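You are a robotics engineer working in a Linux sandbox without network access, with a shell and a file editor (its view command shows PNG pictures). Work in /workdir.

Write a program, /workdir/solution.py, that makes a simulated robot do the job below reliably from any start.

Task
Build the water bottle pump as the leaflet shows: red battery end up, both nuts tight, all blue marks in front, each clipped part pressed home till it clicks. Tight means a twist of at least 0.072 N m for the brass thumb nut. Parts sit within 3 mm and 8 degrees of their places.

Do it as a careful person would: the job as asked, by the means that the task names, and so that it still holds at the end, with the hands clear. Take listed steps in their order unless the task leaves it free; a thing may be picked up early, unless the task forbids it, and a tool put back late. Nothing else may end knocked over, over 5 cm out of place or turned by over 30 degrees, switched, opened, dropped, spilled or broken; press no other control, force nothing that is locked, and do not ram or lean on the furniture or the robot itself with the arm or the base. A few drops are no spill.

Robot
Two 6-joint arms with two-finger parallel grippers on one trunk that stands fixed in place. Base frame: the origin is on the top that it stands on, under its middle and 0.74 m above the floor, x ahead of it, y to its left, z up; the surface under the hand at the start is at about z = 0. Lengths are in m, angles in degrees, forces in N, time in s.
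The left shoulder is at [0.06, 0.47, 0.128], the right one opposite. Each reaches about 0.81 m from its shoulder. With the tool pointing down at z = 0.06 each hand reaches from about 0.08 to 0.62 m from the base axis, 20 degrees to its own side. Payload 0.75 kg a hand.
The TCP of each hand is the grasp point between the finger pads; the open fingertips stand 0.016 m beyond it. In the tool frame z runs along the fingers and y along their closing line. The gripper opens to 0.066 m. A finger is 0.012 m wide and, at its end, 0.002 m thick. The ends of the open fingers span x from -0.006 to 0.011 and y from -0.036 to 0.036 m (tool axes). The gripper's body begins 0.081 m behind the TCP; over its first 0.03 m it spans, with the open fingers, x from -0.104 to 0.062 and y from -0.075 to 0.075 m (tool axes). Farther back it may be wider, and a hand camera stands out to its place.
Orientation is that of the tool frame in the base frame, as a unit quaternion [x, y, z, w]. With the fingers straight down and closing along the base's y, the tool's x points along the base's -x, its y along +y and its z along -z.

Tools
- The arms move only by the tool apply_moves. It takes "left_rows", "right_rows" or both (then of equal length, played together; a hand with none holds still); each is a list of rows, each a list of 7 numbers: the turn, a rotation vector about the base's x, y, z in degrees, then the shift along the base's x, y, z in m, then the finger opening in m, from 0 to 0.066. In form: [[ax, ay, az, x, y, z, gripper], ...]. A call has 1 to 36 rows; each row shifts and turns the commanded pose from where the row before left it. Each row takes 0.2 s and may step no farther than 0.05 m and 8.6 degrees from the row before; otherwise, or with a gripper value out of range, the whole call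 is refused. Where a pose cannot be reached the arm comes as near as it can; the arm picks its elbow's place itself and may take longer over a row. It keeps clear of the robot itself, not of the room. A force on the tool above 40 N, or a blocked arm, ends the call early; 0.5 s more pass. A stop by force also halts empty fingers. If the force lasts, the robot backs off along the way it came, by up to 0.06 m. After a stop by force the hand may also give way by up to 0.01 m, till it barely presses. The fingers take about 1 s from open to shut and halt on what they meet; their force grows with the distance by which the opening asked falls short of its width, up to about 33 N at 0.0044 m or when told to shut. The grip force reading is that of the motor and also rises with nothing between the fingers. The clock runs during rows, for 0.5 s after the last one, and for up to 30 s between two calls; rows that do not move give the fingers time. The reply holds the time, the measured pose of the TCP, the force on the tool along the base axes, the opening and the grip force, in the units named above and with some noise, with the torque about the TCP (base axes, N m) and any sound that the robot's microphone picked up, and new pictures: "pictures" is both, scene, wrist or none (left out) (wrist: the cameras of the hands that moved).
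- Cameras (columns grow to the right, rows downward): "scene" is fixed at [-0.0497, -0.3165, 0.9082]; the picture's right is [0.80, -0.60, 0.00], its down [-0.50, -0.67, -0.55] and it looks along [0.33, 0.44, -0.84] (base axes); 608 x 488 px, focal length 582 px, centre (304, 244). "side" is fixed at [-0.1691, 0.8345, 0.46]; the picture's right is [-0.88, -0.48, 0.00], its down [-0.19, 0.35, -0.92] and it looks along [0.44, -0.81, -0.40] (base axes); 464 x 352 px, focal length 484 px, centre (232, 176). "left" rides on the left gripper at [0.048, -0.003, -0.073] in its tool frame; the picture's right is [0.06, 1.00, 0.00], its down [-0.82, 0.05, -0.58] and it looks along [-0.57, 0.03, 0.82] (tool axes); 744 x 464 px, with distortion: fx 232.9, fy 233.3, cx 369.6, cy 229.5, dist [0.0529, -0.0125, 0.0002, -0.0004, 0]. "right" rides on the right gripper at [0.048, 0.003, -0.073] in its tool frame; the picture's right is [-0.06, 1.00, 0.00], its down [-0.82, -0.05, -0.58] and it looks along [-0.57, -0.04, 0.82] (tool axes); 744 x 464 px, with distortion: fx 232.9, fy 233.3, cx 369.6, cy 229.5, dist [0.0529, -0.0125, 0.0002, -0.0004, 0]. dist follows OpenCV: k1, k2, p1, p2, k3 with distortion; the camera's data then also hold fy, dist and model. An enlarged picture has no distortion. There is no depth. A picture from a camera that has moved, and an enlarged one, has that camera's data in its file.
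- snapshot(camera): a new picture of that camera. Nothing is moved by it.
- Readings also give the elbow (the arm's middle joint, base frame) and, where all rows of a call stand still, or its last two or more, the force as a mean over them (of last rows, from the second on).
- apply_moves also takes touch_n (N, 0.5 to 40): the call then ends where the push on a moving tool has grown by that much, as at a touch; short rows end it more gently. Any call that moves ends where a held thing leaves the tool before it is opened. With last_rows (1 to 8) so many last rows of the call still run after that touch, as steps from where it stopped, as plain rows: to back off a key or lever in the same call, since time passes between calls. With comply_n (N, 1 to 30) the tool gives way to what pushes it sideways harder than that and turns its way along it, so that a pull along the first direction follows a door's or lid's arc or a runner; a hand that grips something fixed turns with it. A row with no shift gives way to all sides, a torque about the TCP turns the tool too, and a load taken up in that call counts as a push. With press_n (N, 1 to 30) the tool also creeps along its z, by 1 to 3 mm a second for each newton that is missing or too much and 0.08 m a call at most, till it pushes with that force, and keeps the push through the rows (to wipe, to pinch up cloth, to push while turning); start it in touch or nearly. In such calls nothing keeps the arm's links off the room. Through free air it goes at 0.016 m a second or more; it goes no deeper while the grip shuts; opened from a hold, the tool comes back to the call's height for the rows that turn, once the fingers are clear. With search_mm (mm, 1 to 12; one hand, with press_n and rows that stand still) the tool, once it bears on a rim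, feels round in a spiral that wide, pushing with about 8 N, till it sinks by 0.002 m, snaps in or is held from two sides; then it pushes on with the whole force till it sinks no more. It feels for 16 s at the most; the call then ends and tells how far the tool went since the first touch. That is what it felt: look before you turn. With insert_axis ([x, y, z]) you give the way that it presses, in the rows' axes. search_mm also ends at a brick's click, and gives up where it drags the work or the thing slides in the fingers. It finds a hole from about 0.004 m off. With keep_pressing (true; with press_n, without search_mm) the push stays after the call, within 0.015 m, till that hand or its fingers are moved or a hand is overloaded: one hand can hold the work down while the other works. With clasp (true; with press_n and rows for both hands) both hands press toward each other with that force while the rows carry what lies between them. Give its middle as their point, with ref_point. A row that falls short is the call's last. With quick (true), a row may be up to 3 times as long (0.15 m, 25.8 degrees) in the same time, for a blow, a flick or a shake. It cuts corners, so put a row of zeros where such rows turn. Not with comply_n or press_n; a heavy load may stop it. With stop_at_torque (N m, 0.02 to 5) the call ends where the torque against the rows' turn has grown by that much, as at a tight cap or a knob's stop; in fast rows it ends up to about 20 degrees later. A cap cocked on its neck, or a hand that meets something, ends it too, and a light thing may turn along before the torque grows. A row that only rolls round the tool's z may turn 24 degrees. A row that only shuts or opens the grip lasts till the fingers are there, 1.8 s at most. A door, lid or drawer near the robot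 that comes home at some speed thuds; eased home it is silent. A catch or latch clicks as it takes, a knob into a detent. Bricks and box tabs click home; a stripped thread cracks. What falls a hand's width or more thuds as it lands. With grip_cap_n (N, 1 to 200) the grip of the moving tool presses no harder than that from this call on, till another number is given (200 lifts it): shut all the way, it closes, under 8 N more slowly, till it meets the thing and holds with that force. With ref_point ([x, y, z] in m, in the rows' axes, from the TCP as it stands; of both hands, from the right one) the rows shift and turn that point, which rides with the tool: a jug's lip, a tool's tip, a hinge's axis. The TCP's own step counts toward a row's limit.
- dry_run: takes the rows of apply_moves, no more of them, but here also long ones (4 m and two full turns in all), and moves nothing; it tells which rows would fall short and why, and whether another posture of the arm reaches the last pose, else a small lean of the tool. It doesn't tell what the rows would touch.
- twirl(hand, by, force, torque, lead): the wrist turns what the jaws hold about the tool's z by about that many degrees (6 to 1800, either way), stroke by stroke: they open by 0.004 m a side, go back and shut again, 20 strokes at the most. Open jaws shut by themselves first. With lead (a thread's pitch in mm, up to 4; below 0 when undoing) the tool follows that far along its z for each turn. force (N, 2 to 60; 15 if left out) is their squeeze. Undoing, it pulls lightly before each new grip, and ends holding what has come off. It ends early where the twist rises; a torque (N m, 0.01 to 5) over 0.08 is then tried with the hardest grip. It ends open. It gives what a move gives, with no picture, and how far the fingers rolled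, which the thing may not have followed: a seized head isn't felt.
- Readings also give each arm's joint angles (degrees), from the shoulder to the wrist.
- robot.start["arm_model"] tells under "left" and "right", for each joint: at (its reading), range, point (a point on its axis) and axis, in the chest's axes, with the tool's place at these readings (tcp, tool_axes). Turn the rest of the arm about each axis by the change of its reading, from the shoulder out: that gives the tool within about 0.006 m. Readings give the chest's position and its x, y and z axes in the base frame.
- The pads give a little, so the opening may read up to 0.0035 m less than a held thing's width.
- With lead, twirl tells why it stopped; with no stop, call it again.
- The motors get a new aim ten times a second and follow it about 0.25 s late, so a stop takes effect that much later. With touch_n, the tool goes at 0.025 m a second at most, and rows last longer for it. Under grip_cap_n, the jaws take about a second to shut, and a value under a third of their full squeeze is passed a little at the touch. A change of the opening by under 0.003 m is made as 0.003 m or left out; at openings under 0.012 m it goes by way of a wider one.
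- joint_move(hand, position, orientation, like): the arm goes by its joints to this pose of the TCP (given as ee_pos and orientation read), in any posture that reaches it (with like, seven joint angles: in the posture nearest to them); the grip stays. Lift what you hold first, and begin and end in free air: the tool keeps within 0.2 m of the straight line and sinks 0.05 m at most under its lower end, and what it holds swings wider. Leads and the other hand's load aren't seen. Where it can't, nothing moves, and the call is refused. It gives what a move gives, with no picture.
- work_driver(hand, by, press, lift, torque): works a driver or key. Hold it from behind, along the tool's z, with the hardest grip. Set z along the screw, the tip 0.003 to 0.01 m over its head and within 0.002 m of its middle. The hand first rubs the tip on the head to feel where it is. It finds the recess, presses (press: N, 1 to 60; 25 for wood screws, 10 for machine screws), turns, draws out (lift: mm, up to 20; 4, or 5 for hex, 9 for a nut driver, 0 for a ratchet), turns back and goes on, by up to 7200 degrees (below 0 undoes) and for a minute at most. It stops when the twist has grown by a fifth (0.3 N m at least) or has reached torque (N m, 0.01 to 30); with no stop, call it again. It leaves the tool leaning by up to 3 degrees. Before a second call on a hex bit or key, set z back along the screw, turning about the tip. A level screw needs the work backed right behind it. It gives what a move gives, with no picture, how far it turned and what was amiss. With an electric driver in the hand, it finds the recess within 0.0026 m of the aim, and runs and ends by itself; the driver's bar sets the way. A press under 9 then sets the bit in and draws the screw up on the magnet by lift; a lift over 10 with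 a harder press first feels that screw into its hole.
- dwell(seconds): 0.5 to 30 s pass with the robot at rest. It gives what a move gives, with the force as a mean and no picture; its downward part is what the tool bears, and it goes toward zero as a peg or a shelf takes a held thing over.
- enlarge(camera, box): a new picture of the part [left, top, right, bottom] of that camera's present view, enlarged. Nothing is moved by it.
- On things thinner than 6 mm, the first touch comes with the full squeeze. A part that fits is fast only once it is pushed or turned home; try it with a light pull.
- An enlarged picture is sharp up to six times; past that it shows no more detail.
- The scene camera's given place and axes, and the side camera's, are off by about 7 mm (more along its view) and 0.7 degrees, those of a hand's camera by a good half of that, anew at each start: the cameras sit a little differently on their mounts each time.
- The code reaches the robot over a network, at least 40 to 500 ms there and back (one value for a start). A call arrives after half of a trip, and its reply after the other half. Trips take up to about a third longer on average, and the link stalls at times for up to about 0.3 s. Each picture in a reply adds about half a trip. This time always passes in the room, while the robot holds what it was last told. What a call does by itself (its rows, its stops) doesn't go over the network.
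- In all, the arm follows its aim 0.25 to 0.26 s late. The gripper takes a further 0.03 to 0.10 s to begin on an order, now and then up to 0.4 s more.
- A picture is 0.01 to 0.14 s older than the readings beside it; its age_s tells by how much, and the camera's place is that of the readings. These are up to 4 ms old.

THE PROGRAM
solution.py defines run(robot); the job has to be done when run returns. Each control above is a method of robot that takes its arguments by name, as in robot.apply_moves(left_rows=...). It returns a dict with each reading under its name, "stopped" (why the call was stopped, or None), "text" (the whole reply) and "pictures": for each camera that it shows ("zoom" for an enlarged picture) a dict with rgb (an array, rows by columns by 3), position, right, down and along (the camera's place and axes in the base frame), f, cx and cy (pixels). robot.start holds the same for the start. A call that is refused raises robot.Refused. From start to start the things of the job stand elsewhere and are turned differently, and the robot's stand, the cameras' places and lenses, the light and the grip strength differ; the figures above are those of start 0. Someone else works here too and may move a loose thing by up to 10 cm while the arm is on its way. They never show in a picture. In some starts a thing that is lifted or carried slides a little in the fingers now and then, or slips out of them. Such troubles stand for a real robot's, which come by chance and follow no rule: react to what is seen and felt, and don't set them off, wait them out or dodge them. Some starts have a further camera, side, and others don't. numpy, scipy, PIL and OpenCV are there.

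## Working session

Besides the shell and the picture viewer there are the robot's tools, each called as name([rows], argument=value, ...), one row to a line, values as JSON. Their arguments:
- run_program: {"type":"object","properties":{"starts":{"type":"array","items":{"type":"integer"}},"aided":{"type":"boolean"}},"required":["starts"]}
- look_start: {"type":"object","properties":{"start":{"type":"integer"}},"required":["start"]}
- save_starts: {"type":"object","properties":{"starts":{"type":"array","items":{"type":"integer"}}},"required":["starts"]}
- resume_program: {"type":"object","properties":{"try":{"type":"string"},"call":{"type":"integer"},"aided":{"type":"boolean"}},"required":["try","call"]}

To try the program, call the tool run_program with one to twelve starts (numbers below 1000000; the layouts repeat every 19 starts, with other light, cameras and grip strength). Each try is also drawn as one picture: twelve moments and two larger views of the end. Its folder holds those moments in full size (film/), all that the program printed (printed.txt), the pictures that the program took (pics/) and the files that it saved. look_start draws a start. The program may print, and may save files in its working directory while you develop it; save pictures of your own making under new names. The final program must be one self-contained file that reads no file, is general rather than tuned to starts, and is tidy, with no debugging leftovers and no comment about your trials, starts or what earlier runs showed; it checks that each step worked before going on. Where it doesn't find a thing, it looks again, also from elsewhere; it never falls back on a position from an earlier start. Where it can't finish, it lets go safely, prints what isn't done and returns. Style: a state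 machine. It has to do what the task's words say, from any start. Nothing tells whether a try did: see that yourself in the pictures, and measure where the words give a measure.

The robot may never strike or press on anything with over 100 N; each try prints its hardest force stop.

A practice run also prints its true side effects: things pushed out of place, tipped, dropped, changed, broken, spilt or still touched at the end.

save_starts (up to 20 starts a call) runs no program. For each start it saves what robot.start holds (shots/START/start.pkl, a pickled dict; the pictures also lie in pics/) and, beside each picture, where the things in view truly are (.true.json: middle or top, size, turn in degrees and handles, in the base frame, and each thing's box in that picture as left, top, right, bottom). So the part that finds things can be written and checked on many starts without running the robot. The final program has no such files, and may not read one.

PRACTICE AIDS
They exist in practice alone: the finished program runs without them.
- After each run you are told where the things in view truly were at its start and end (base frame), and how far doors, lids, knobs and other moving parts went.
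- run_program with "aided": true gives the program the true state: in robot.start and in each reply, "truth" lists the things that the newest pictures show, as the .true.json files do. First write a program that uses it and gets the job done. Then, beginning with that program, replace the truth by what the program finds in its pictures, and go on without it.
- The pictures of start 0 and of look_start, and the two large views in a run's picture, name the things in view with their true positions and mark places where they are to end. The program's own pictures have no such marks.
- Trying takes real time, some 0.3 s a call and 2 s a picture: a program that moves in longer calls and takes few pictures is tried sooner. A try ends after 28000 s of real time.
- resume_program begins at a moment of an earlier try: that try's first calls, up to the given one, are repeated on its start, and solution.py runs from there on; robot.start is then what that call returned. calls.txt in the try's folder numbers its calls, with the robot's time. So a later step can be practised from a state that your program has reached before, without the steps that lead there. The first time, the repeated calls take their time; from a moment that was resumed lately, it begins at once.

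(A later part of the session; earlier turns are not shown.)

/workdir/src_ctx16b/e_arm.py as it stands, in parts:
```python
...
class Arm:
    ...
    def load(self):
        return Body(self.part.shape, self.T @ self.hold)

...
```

View /workdir/runs/060_start205/film.png

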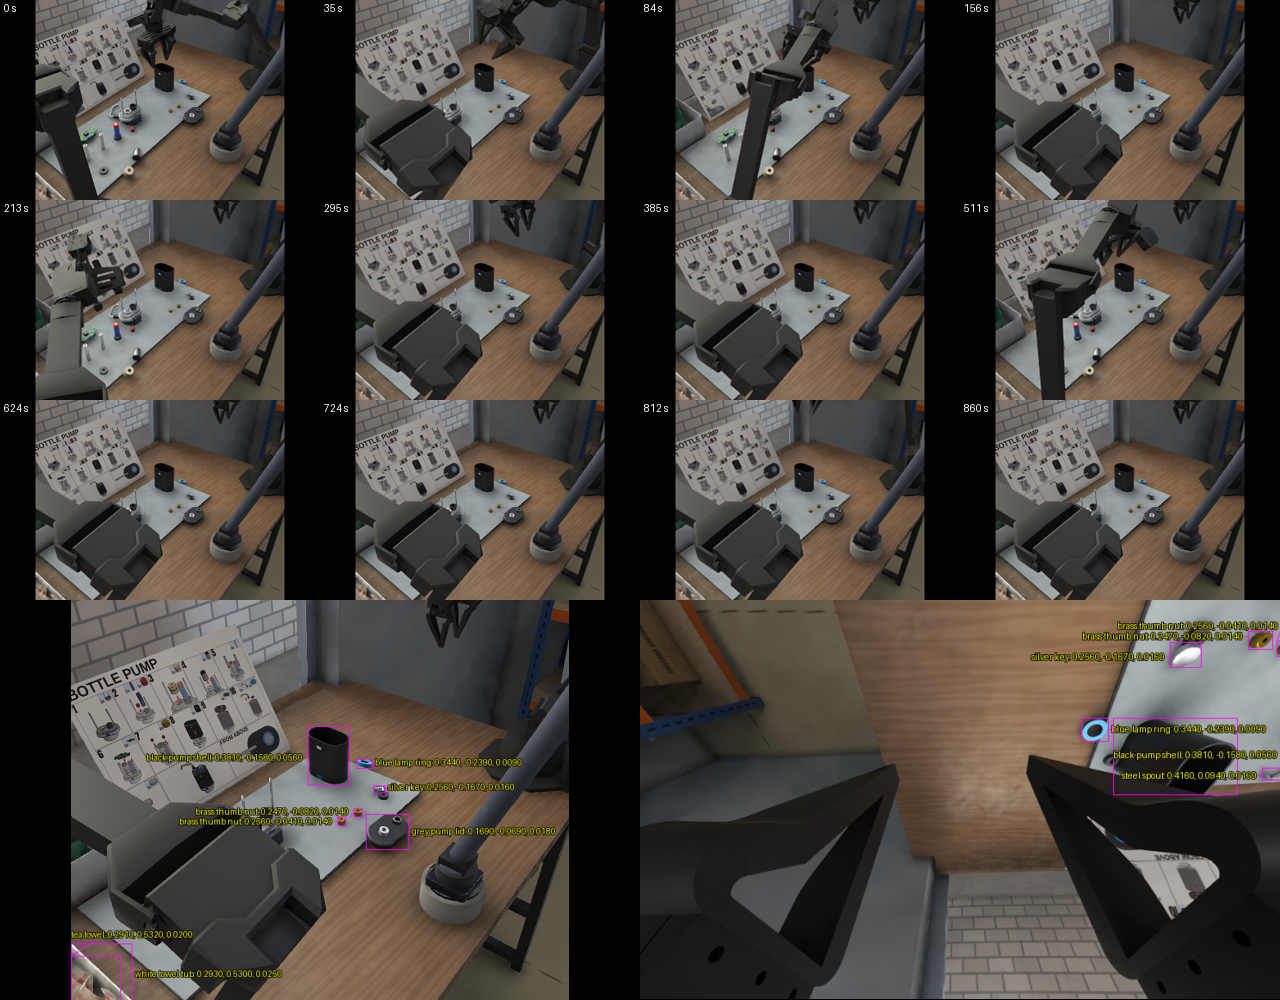

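run_program(starts=[200,205])

```text
start 200: the program ran to its end; ended at 31 s after 19 calls; force stops 0; side effects: none; picture: runs/061_start200/film.png
truly, at the start (base frame, m): red valve middle [0.343, 0.157, 0.017], turned 37.0 degrees; blue battery middle [0.31, 0.185, 0.042], turned -90.0 degrees; white spacer middle [0.31, 0.25, 0.043], turned -90.0 degrees; white spacer middle [0.31, 0.31, 0.043], turned -90.0 degrees; green circuit board middle [0.395, 0.25, 0.027], turned -90.0 degrees; blue lamp ring middle [0.102, -0.135, 0.004], turned 158.0 degrees; pump head middle [0.302, 0.38, 0.02], turned 173.0 degrees; pump motor middle [0.257, 0.386, 0.021], turned 13.0 degrees; brass thumb nut middle [0.258, 0.003, 0.014], turned -179.0 degrees; brass thumb nut middle [0.239, -0.124, 0.014], turned -177.0 degrees; black pump shell middle [0.42, -0.071, 0.038], turned 25.0 degrees; grey pump lid middle [0.32, -0.05, 0.022], turned -90.0 degrees; silver key middle [0.277, -0.15, 0.017], turned 124.0 degrees; steel spout middle [0.382, -0.186, 0.016], turned 142.0 degrees; pump base middle [0.345, 0.085, 0.067], turned -90.0 degrees; pump parts board middle [0.325, 0.085, 0.026], turned -90.0 degrees
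truly, at the end (base frame, m): red valve middle [0.343, 0.157, 0.017], turned 37.0 degrees; blue battery middle [0.31, 0.185, 0.042], turned -90.0 degrees; white spacer middle [0.31, 0.25, 0.043], turned -90.0 degrees; white spacer middle [0.31, 0.31, 0.043], turned -90.0 degrees; green circuit board middle [0.395, 0.25, 0.027], turned -90.0 degrees; blue lamp ring middle [0.102, -0.135, 0.004], turned 158.0 degrees; pump head middle [0.302, 0.38, 0.02], turned 173.0 degrees; pump motor middle [0.257, 0.386, 0.021], turned 13.0 degrees; brass thumb nut middle [0.258, 0.003, 0.014], turned -179.0 degrees; brass thumb nut middle [0.239, -0.124, 0.014], turned -177.0 degrees; black pump shell middle [0.42, -0.071, 0.038], turned 25.0 degrees; grey pump lid middle [0.32, -0.05, 0.022], turned -90.0 degrees; silver key middle [0.277, -0.15, 0.017], turned 124.0 degrees; steel spout middle [0.382, -0.186, 0.016], turned 142.0 degrees; tea towel middle [0.291, 0.532, 0.02], its own corners [[0.404, 0.457, 0.029], [0.404, 0.606, 0.005], [0.19, 0.606, 0.005], [0.182, 0.461, 0.024]], 25% lying open; white towel tub middle [0.293, 0.53, 0.025], turned -90.0 degrees
Not finished (the right arm has fallen short). Not fitted: valve, battery, head, motor, spacer, spacer, circuit, nut, nut, shell, lid, spout, ring, key

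start 205: the program ran to its end; ended at 153 s after 78 calls; force stops 0; side effects: none; picture: runs/061_start205/film.png
truly, at the start (base frame, m): red valve middle [0.294, 0.128, 0.017], turned -22.0 degrees; blue battery middle [0.31, 0.185, 0.042], turned -90.0 degrees; white spacer middle [0.31, 0.25, 0.043], turned -90.0 degrees; white spacer middle [0.31, 0.31, 0.043], turned -90.0 degrees; green circuit board middle [0.395, 0.25, 0.027], turned -90.0 degrees; blue lamp ring middle [0.344, -0.239, 0.009], turned 163.0 degrees; pump head middle [0.177, 0.267, 0.015], turned -84.0 degrees; pump motor middle [0.202, 0.203, 0.021], turned 27.0 degrees; brass thumb nut middle [0.256, -0.041, 0.014], turned -76.0 degrees; brass thumb nut middle [0.247, -0.082, 0.014], turned -60.0 degrees; black pump shell middle [0.381, -0.158, 0.056], turned 177.0 degrees; grey pump lid middle [0.169, -0.069, 0.018], turned 88.0 degrees; silver key middle [0.256, -0.167, 0.016], turned -174.0 degrees; steel spout middle [0.416, 0.094, 0.016], turned 120.0 degrees; pump base middle [0.345, 0.085, 0.067], turned -90.0 degrees; green staff t-shirt middle [0.588, 0.398, 0.048], its own corners (two of the hem, then the upper outer ends) [[0.682, 0.406, 0.008], [0.578, 0.378, 0.006], [0.668, 0.527, 0.016], [0.657, 0.338, 0.005]], the middle of its top edge [0.477, 0.43, 0.008], 12% lying open
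truly, at the end (base frame, m): red valve middle [0.294, 0.128, 0.017], turned -22.0 degrees; blue battery middle [0.31, 0.185, 0.042], turned -90.0 degrees; white spacer middle [0.31, 0.25, 0.043], turned -90.0 degrees; white spacer middle [0.31, 0.31, 0.043], turned -90.0 degrees; green circuit board middle [0.395, 0.25, 0.027], turned -90.0 degrees; blue lamp ring middle [0.344, -0.239, 0.009], turned 163.0 degrees; pump head middle [0.177, 0.267, 0.015], turned -84.0 degrees; pump motor middle [0.202, 0.203, 0.021], turned 27.0 degrees; brass thumb nut middle [0.256, -0.041, 0.014], turned -76.0 degrees; brass thumb nut middle [0.247, -0.082, 0.014], turned -60.0 degrees; black pump shell middle [0.381, -0.158, 0.056], turned 177.0 degrees; grey pump lid middle [0.169, -0.069, 0.018], turned 88.0 degrees; silver key middle [0.256, -0.167, 0.016], turned -174.0 degrees; steel spout middle [0.416, 0.094, 0.016], turned 120.0 degrees; tea towel middle [0.291, 0.532, 0.02], its own corners [[0.404, 0.457, 0.029], [0.404, 0.606, 0.005], [0.19, 0.606, 0.005], [0.182, 0.461, 0.024]], 25% lying open; white towel tub middle [0.293, 0.53, 0.025], turned -90.0 degrees
Not finished (None). Not fitted: valve, battery, head, motor, spacer, spacer, circuit, nut, nut, shell, lid, spout, ring, key
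```

```bash
cd /workdir && export OMP_NUM_THREADS=1 OPENBLAS_NUM_THREADS=1; cut -c1-260 runs/061_start200/log.txt | head -20; tail -8 runs/061_start205/log.txt | cut -c1-200; grep "identify shell" runs/061_start205/log.txt; sed -n 70,80p runs/060_start205/calls.txt| tr '\n' ';'; echo; sed -n 70,80p runs/061_start205/calls.txt | tr '\n' ';'; python3 - <<'EOF'
from dev import *
R=load('61:200')
for i in (11,13,16):
    n,kw,r=R[i];print(i,n,len(kw.get('right_rows',[])));print(r['text'][:1200])
R=load('61:205')
for i in (70,71,73,75,77):
    n,kw,r=R[i];print(i,n,{k:len(v) for k,v in kw.items()},r['right_joint angles'],r['right_ee_pos'])
EOF
sed -n 1,95p src/e_arm.py; sed -n '/def play/,/def send/p' src/e_arm.py
```

```text
[0 0s cpu0] STATE getting_ready valve 
[1 0s cpu0]    > snapshot {'camera': 'scene'} None ['taken']
[2 2s cpu1]    > joint_move {'hand': 'left'} None []
[4 4s cpu1]    > joint_move {'hand': 'right'} None []
[7 7s cpu1] calibrate right 12.0 0.627 [2.1, 0.1, 0.4, -5.67, 17.82, 10.31]
[10 14s cpu2] calibrate right 12.0 0.687 [-0.2, -0.08, -0.28, 3.8, -2.75, -2.7]
[12 18s cpu2] calibrate right 8.912 0.631 [0.37, 0.06, -0.11, -3.47, -1.07, 0.81]
[13 25s cpu2]    > apply_moves {} stopped in row 28 (right hand): the arm was blocked; the commanded pose is now the measured one ["right joints allow a turn about the tool's z of: [150.0, -190.0]", 'stops so far: 1', 'stopped in row 28 (right hand): the arm w
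[13 25s cpu2] TROUBLE stopped in row 28 (right hand): the arm was blocked; the commanded pose is now the measured one
[13 25s cpu2] STATE recovering valve 
[13 25s cpu2] STATE getting_ready valve 
[14 25s cpu2]    > snapshot {'camera': 'scene'} None ['taken']
[15 27s cpu3]    > joint_move {'hand': 'right'} None ['stops so far: 1']
[16 28s cpu3] TROUBLE the right arm has fallen short
[16 28s cpu3] STATE recovering valve 
[16 28s cpu3] STATE getting_ready valve 
[17 28s cpu3]    > snapshot {'camera': 'scene'} None ['taken']
[18 30s cpu4]    > joint_move {'hand': 'right'} None ['stops so far: 1']
[19 31s cpu4] TROUBLE the right arm has fallen short
[19 31s cpu4] STATE recovering valve 
[76 138s cpu19] identify spacer 0.531 1 0.997 [317.92, 286.87, 8.06]
[76 138s cpu19] identify key 0.285 1 0.933 [322.94, 276.52, 10.29]
[76 138s cpu19] identified spacer
[76 138s cpu19] identify key 0.465 1 0.583 [261.26, -196.09, 8.46]
[76 138s cpu19] identified key
[78 152s cpu20] identify shell 0.779 1 0.93 [390.88, -183.23, 7.8]
[78 152s cpu20] identified shell
[78 152s cpu20] STATE locating valve 
[76 138s cpu12] identify shell 0.699 1 0.882 [390.92, -183.06, 7.84]
[78 152s cpu20] identify shell 0.779 1 0.93 [390.88, -183.23, 7.8]
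70 132.7 s apply_moves;71 135.5 s apply_moves;72 135.6 s enlarge;73 137.4 s apply_moves;74 137.5 s enlarge;75 139.8 s apply_moves;76 139.9 s enlarge;77 156.4 s apply_moves;78 156.6 s snapshot;79 160.5 s apply_moves;80 160.5 s enlarge;
70 130.9 s apply_moves;71 133.7 s apply_moves;72 133.8 s enlarge;73 135.7 s apply_moves;74 135.7 s enlarge;75 138.0 s apply_moves;76 138.1 s enlarge;77 152.5 s apply_moves;78 152.6 s enlarge;11 apply_moves 14
time_s: 17.8
left_ee_pos: [0.2904, 0.4681, 0.2524]
left_orientation: [0.0, 1.0, -0.001, 0.002]
left_contact_force: [2.6, -0.2, 1.5]
left_ft_torque: [-0.03, 0.05, 0.09]
left_grip_width: 0.0659
left_grip_force: 0.2
left_joint angles: [0.4, -24.2, 0.0, 109.3, 0.1, 94.8, 0.3]
left_elbow: [-0.009, 0.4702, 0.4261]
right_ee_pos: [0.3879, -0.0739, 0.299]
right_orientation: [0.961, -0.119, -0.164, -0.191]
right_contact_force: [-3.4, -4.0, -8.1]
right_ft_torque: [0.02, -0.02, -0.16]
right_grip_width: 0.0659
right_grip_force: 0.0
right_joint angles: [39.5, 48.9, 0.0, 1.1, 34.6, 121.5, -105.7]
right_elbow: [0.2651, -0.3012, 0.281]
right joints allow a turn about the tool's z of: [310.0, -30.0]
chest position: [-0.0001, 0.0, 0.1281]
chest axes: [[1.0, 0.0, 0.0], [0.0, 1.0, 0.0], [0.0, 0.0, 1.0]]
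13 apply_moves 28
time_s: 24.8
left_ee_pos: [0.2904, 0.4681, 0.2524]
left_orientation: [0.0, 1.0, -0.001, 0.002]
left_contact_force: [0.7, 0.1, 1.1]
left_ft_torque: [-0.04, 0.02, -0.06]
left_grip_width: 0.0659
left_grip_force: 0.0
left_joint angles: [0.4, -24.2, 0.0, 109.3, 0.1, 94.8, 0.3]
left_elbow: [-0.009, 0.4702, 0.4261]
right_ee_pos: [0.2808, -0.0148, 0.3072]
right_orientation: [-0.366, 0.927, 0.044, 0.073]
right_contact_force: [-3.1, -2.7, -4.7]
right_ft_torque: [-0.06, -0.03, 0.03]
right_grip_width: 0.0659
right_grip_force: 0.1
right_joint angles: [64.9, 44.7, 0.0, 2.3, -2.5, 123.5, 20.2]
right_elbow: [0.1671, -0.24, 0.2988]
right joints allow a turn about the tool's z of: [150.0, -190.0]
chest position: [-0.0001, 0.0, 0.1281]
chest axes: [[1.0, 0.0, 0.0], [0.0, 1.0, 0.0], [0.0, 0.0, 1.0]]
stops so far: 1
stopped in row 28 (right hand): the arm was blocked; the commanded pose is now the measured one
16 apply_moves 9
time_s: 28.0
left_ee_pos: [0.2904, 0.4681, 0.2524]
left_orientation: [0.0, 1.0, -0.001, 0.002]
left_contact_force: [0.8, 0.3, -0.6]
left_ft_torque: [-0.05, 0.01, -0.02]
left_grip_width: 0.0659
left_grip_force: 0.1
left_joint angles: [0.4, -24.2, 0.0, 109.3, 0.1, 94.8, 0.3]
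left_elbow: [-0.009, 0.4702, 0.4261]
right_ee_pos: [0.2839, -0.0094, 0.3157]
right_orientation: [-0.371, 0.922, 0.062, 0.095]
right_contact_force: [1.9, 4.4, 6.8]
right_ft_torque: [0.06, 0.01, -0.04]
right_grip_width: 0.0659
right_grip_force: 0.1
right_joint angles: [64.9, 43.9, 0.0, 2.4, -2.6, 120.9, 19.4]
right_elbow: [0.166, -0.2431, 0.3031]
right hand out of reach, approached as far as the arm can: row 2 (row 2: joint 3 at its end (1 is at the shoulder); short by 0.02 m and 8.0 degrees)
right joints allow a turn about the tool's z of: [150.0, -190.0]
chest position: [-0.0001, 0.0, 0.1281]
chest axes: [[1.0, 0.0, 0.0], [0.0, 1.0, 0.0], [0.0, 0.0, 1.0]]
stops so far: 1
70 apply_moves {'left_rows': 29} [7.5, -25.7, 0.0, 110.5, -1.8, 94.6, 6.5] [0.2834, -0.4469, 0.2518]
71 apply_moves {'right_rows': 11} [53.6, 3.0, 0.0, 73.5, 11.4, 111.8, 56.6] [0.2307, -0.1768, 0.3006]
73 apply_moves {'right_rows': 6} [51.5, 6.6, 0.0, 65.6, -1.3, 107.6, 50.7] [0.3, -0.1751, 0.3112]
75 apply_moves {'right_rows': 8} [24.4, 16.1, 0.0, 55.4, 12.4, 102.1, 47.0] [0.4487, -0.2474, 0.3007]
77 apply_moves {'right_rows': 6} [30.8, 7.1, 0.0, 59.4, 11.8, 105.4, 54.6] [0.3817, -0.2325, 0.3437]


# ---------------------------------------------------------------------------
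# Arms: calibration of joints and camera, and moves that allow for sag and friction
# ---------------------------------------------------------------------------

WIDE_OPEN = 0.066
ROW_UNITS = np.repeat([DEG, 1], 3)
FINGER = lofted((15.7, -2.8, 7.8, 0, 2), (0, -10.5, 11.5, 0.3, 8), (-20, -20, 18.5, 2.4, 16.5), (-48, -31, 28, 5, 26.5),
                (-78, -22, 19, 6, 26.5))
PALM = [lofted((-72, -37, 25, -80, 80), (-105, -37, 25, -80, 80)),
        lofted((-63, 38, 66, -15, 15), (-100, 20, 66, -15, 15), (-135, 0, 25, -15, 15)),
        lofted((-88, -112, -30, -28, 28), (-145, -122, -30, -28, 28)),
        lofted((-100, -42, 42, -42, 42), (-250, -42, 42, -42, 42))]


def fingers(opening):
    return [(FINGER + EY * opening / 2) * [1, side, 1] for side in (1, -1)]


@lru_cache(maxsize=None)
def hand_hulls(opening_mm):
    return Hulls(*fingers(opening_mm * MM), *PALM)


class Trouble(Exception):
    """A step did not work out."""


def carry_twist(lever):
    """The matrix that restates a twist about a point `lever` farther on."""
    matrix = np.eye(6)
    matrix[3:, :3] = np.cross(np.eye(3), lever).T
    return matrix


def paced(length, speed):
    """Marks along a way, one for each row, that close up toward its end."""
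    left, step = [0.0], min(3 * MM, 0.2 * speed)
    while left[-1] + 1.7 * step < length or left[-1] + 0.2 * speed < length:
        left.append(left[-1] + step)
        step = min(2.5 * step, 0.2 * speed)
    return length - np.array(left[::-1])


class Calibration:
    """The errors of an arm's joint zeros, of its stand and of its camera's mount."""

    DOUBT = np.r_[np.array([1, 0.6, 0.6, 3, 3, 3, 0.4, 0.4, 1.5]) * DEG, np.array([15, 15, 5]) * MM,
                  np.full(3, 0.5 * DEG), np.full(3, 5 * MM)]
    FLOOR = spread_of(0.06, 0.15)

    def __init__(self, chain, mount):
        self.chain, self.drawn_mount, self.sightings = chain, mount, []
        self.spread = np.diag(self.DOUBT ** 2)
        self.adopt(np.zeros(18))

    def adopt(self, errors):
        shoulder = shift(*self.chain.shoulder)
        self.errors, self.zeros = errors, errors[:6]
        self.stand = nudged(shoulder, errors[6:12]) @ inv(shoulder)
        self.mount = nudged(self.drawn_mount, errors[12:])

    def tool(self, q):
        return self.stand @ self.chain.forward(q + self.zeros)

    def influence(self, q, point):
        """How the errors move a frame at `point` that rides with the camera."""
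        T = self.tool(q)
        return np.hstack([carry_twist(point - T[:3, 3]) @ self.chain.jacobian(q + self.zeros),
                          carry_twist(point - self.chain.shoulder),
                          carry_twist(point - apply(T, self.mount[:3, 3])) @ np.kron(np.eye(2), T[:3, :3])])

    def doubt(self, q, point):
        J = self.influence(q, point)
        return J @ self.spread @ J.T + self.FLOOR

    def add(self, q, seen, known, spread):
        """Learn from a thing whose pose is `known` and that the camera has `seen` in its own frame."""
        self.sightings.append((q, seen, known, inv(spread + self.FLOOR)))
        for trust in (1e6, 1e6, 100, 20, 20):
            H = np.diag(self.DOUBT ** -2)
            g = -H @ self.errors
            for q, seen, known, weight in self.sightings:
                miss = twist_between(self.tool(q) @ self.mount @ seen, known)
                weight = weight / (1 + miss @ weight @ miss / trust)
                J = self.influence(q, known[:3, 3])
                H, g = H + J.T @ weight @ J, g + J.T @ weight @ miss
            self.adopt(self.errors + np.linalg.solve(H, g))
        self.spread = inv(H)


class Arm:
    SAG = np.array([0, 2.4, 2.3, 5, 2, 0]) * DEG
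    FRICTION = np.array([0.31, 0.1, 0.1, 0.2, 0.17, 0.25]) * DEG
    def play(self, q):
        """The middle and the half width of the band in which the joints may rest beside their aims."""
        T, points, axes = self.chain.links(q)
        levers = (np.cross(EZ, apply(T, -0.1 * EZ) - points) * axes).sum(1)
        return self.SAG * levers + self.trim, self.FRICTION + self.LOAD_FRICTION * np.abs(levers)

    def aim_for(self, q, ways=0):
        sag, friction = self.play(q)
        return q - sag + ways * friction

    def rows_to(self, start, aim):
        step = twist_between(self.chain.forward(start), self.chain.forward(aim))
        only_rolls = (start == aim)[:5].all()
        if norm(step[:3]) > (23 if only_rolls else 8.5) * DEG or norm(step[3:]) > 0.049:
            return self.rows_to(start, (start + aim) / 2) + self.rows_to((start + aim) / 2, aim)
        # The robot rounds each row; what that takes off is carried over to the next.
        steps = self.remainder + step / ROW_UNITS
        row = np.r_[steps[:3].round(2), steps[3:].round(4)]
        self.remainder = steps - row
        return [[*row.tolist(), float(self.opening)]]

    def queue(self, aims):
        """Add a row for each of some joint aims to those that are to be played."""
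        for aim in aims:
            self.rows += self.rows_to(self.aim, aim)
            self.aim = aim

    def send(self, aims, **options):
```

```bash
cd /workdir && ls && wc -l src/* && cat mk.sh && cat exp/ready.py && cat src/k_job*
```

```text
__pycache__
aimlog.py
bundle.py
det.py
dev.py
devhead.py
dryX.npy
ed.py
exp
fake.py
final.py
final_solution.py
fk
fk0.log
fk1.log
fk_ck.py
go.sh
lg.sh
lib.py
mc
mk.sh
mont.py
pics
pz.py
runs
sh2.py
shots
show.py
sm.py
sm.sh
solution.py
spouts.pkl
src
src_ctx10a
src_ctx11a
src_ctx11b
src_ctx12a
src_ctx12b
src_ctx13a
src_ctx13b
src_ctx14a
src_ctx14b
src_ctx14c
src_ctx15a
src_ctx15b
src_ctx16a
src_ctx16b
src_ctx4
src_ctx5
src_ctx7a
src_ctx7b
src_ctx8a
src_ctx9a
start0
t1.py
t10.py
t11.py
t12.py
t13.py
t14.py
t15.py
t16.py
t17.py
t18.py
t19.py
t2.py
t20.py
t3.py
t30.py
t31.py
t32.py
t33.py
t34.py
t35.py
t4.py
t40.py
t41.py
t42.py
t43.py
t44.py
t45.py
t46.py
t47.py
t48.py
t49.py
t5.py
t50.py
t51.py
t52.py
t6.py
t7.py
t8.py
t9.py
top.py
tru.py
v
   157 src/a_geom.py
   220 src/b_shapes.py
    49 src/c_parts.py
   127 src/c_tkinds.py
   292 src/d_vision.py
   303 src/e_arm.py
   201 src/f_cell.py
   332 src/g_find.py
   256 src/h_plan.py
   164 src/i_handle.py
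   196 src/j_fit.py
   180 src/k_job.py
  2477 total
#!/bin/bash
# mk.sh exp/x.py : library + dev helpers + experiment
cd /workdir; cat src/*.py devhead.py "$@" > solution.py; python3 -m py_compile solution.py; cat src/*.py > lib.py
class Ready(Job):
    PATIENCE = 0.5
    def locating(self): return None
    def giving_up(self): return self.getting_ready if self.last_seen is None and self.setbacks < 3 else None
@guarded
def run(robot):
    job = Ready(Rec(robot))
    job.PATIENCE = 3
    job.work(job.getting_ready)


# ---------------------------------------------------------------------------
# The job as a state machine: each state does its work and returns the next state
# ---------------------------------------------------------------------------

# What the numerics raise where a picture shows nothing that can be fitted.
FAILED_FITS = (ValueError, IndexError, np.linalg.LinAlgError, cv2.error)


class Job(Fitter):
    PATIENCE = 16

    def __init__(self, robot):
        super().__init__(robot)
        self.setbacks, self.trouble, self.last_seen = 0, None, None

    @property
    def part(self):
        """The part that the leaflet asks for next."""
        return next((part for part in self.parts if not part.fitted), None)

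    @property
    def holder(self):
        return next((arm for arm in self.arms if arm.part), None)

    def planner(self):
        return Planner(self, self.part, self.seat(self.part))

    def getting_ready(self):
        picture = self.robot.snapshot(camera="scene")["pictures"]["scene"]
        T = board_guesses(View(picture, camera_pose(picture)))[0].T
        self.lay_out(pose(rot(EZ * rotvec(T)[2]), [*T[:2, 3], BOARD_TOP]))
        for arm in self.arms[::-1]:
            self.park(self.other(arm))
            self.calibrate(arm)
        return self.surveying

    def surveying(self):
        self.survey()
        self.last_seen = self.frame[:3, 3]
        return self.locating

    def locating(self):
        if self.part.T is None:
            self.search(self.part, self.last_seen)
        self.inspect(self.part)
        return self.taking

    def taking(self):
        """For a part in a corner the hands keep less room to spare."""
        for slack in (0, 4 * MM, 8 * MM):
            self.fence(CLUTTER, slack)
            if shove := self.planner().shove():
                self.shove(self.part, *shove)
                self.setbacks += 0.5
                return self.locating
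            if touches := self.planner().plan():
                self.take(self.part, touches[0])
                return self.carrying
        raise Trouble(f"there is no way to bring the {self.part.name} to its seat")

    def carrying(self):
        planner = self.planner()
        touch, *later = planner.plan()[1:] or [planner.laying(self.holder)]
        if touch.at_seat:
            self.insert(touch)
            return self.releasing
        self.setbacks += 0.5
        if touch.in_air:
            self.hand_over(touch, later[0])
            return self.carrying
        self.put_down(touch)
        return self.locating

    def releasing(self):
        """A part that clips in is pressed home first, but for a spout that has yet to be turned the right way."""
        arm, part = self.holder, self.part
        askew = part.name == "spout" and not part.pushed and self.has_swivelled(arm)
        if part.kind.pushes and not askew:
            self.press(arm, arm.T, FIRM_PUSHES if part.name in ("lid", "spout") else GRIP_PUSHES)
        self.let_go(arm)
        part.secured |= bool(part.kind.pushes) and arm.clicked
        self.setbacks += 0.5
        return self.checking

    def checking(self):
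        """A part that has not clicked, or still stands proud, is pushed again, three times at the most."""
        part, (left, right) = self.part, self.arms
        seen = self.examine(right, part) or self.examine(left, part)
        if not (seen or part.secured):
            return self.locating
        if part.name == "nut":
            return self.screwing
        proud = seen and (part.T - self.seat(part))[2, 3] > 0.4 * MM
        if not part.kind.pushes or part.secured and not proud or part.pushed == 3:
            return self.going_on
        part.pushed += 1
        return self.squaring if part.name == "spout" else self.clipping

    def screwing(self):
        self.part.secured = self.screw_down(self.part)
        if not self.part.secured:
            raise Trouble("the nut does not get tight")
        return self.going_on

    def clipping(self):
        self.part.secured |= self.push_home(self.part)
        return self.going_on if self.part.secured else self.checking

    def squaring(self):
        self.square_up(self.part)
        return self.releasing

    def going_on(self):
        part = self.part
        part.T, part.fitted = self.seat(part), True
        self.setbacks, self.doubted, self.last_seen = 0, [], self.frame[:3, 3]
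        for arm in self.arms:
            arm.snags = []
        self.fence(CLUTTER)
        return self.locating if self.part else self.finishing

    def finishing(self):
        for arm in self.arms:
            self.park(arm)

    def recovering(self):
        """Get the hands clear, see whether they still hold what they should, and go on from there."""
        if self.last_seen is None:
            return self.getting_ready
        for arm in sorted(self.arms, key=lambda arm: bool(arm.part)):
            arm.snags += [arm.calibration.tool(arm.goal)] * (3 if arm.astray else 1)
            arm.wait(1.2 if arm.part else 0.5)
            if arm.part and arm.width < 0.5 * MM:
                self.last_seen, arm.part.T, arm.part = arm.load.middle, None, None
            was_letting_go = arm.part and arm.opening > 0
            caught_something = not arm.part and arm.opening == 0 and arm.width > 0.5 * MM
            if was_letting_go or caught_something:
                self.let_go(arm)
            if self.obstacles(arm=arm).arm_gap(arm, arm.q) < 8 * MM:
                arm.trim *= 0
                arm.relax()
                self.back_off(arm, EZ if arm.part else -arm.T[:3, 2], 0.02)
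        if self.holder:
            self.measure_hold(self.holder)
            return self.carrying
        if not self.part:
            return self.finishing
        place = self.last_seen if self.part.T is None else self.part.middle
        over_seat = norm((place - self.seat(self.part)[:3, 3])[:2]) < 0.045 and place[2] > 0.05
        return self.checking if over_seat else self.locating

    def giving_up(self):
        """Lay down what is held and take the hands away."""
        while arm := self.holder:
            self.put_down(self.planner().laying(arm))
        return self.finishing

    def work(self, state):
        while state and self.setbacks < self.PATIENCE + 4:
            try:
                trace("STATE", state.__name__, self.part and self.part.name, checkpoint(self, state.__name__))
                state = state()
                if self.setbacks >= self.PATIENCE and state not in (None, self.going_on, self.finishing):
                    state = self.giving_up
            except (Trouble, self.robot.Refused, *FAILED_FITS) as trouble:
                trace("TROUBLE", trouble if isinstance(trouble, Trouble) else __import__("traceback").format_exc())
                self.setbacks, self.trouble, state = self.setbacks + 1, trouble, self.recovering
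        for part in self.parts:
            if part.fitted and part.kind.pushes and not part.secured:
                print(f"The {part.name} was not heard to click.")
        if self.part:
            print(f"Not finished ({self.trouble}). Not fitted:",
                  ", ".join(part.name for part in self.parts if not part.fitted))


def run(robot):
    job = Job(robot)
    job.work(job.getting_ready)
```

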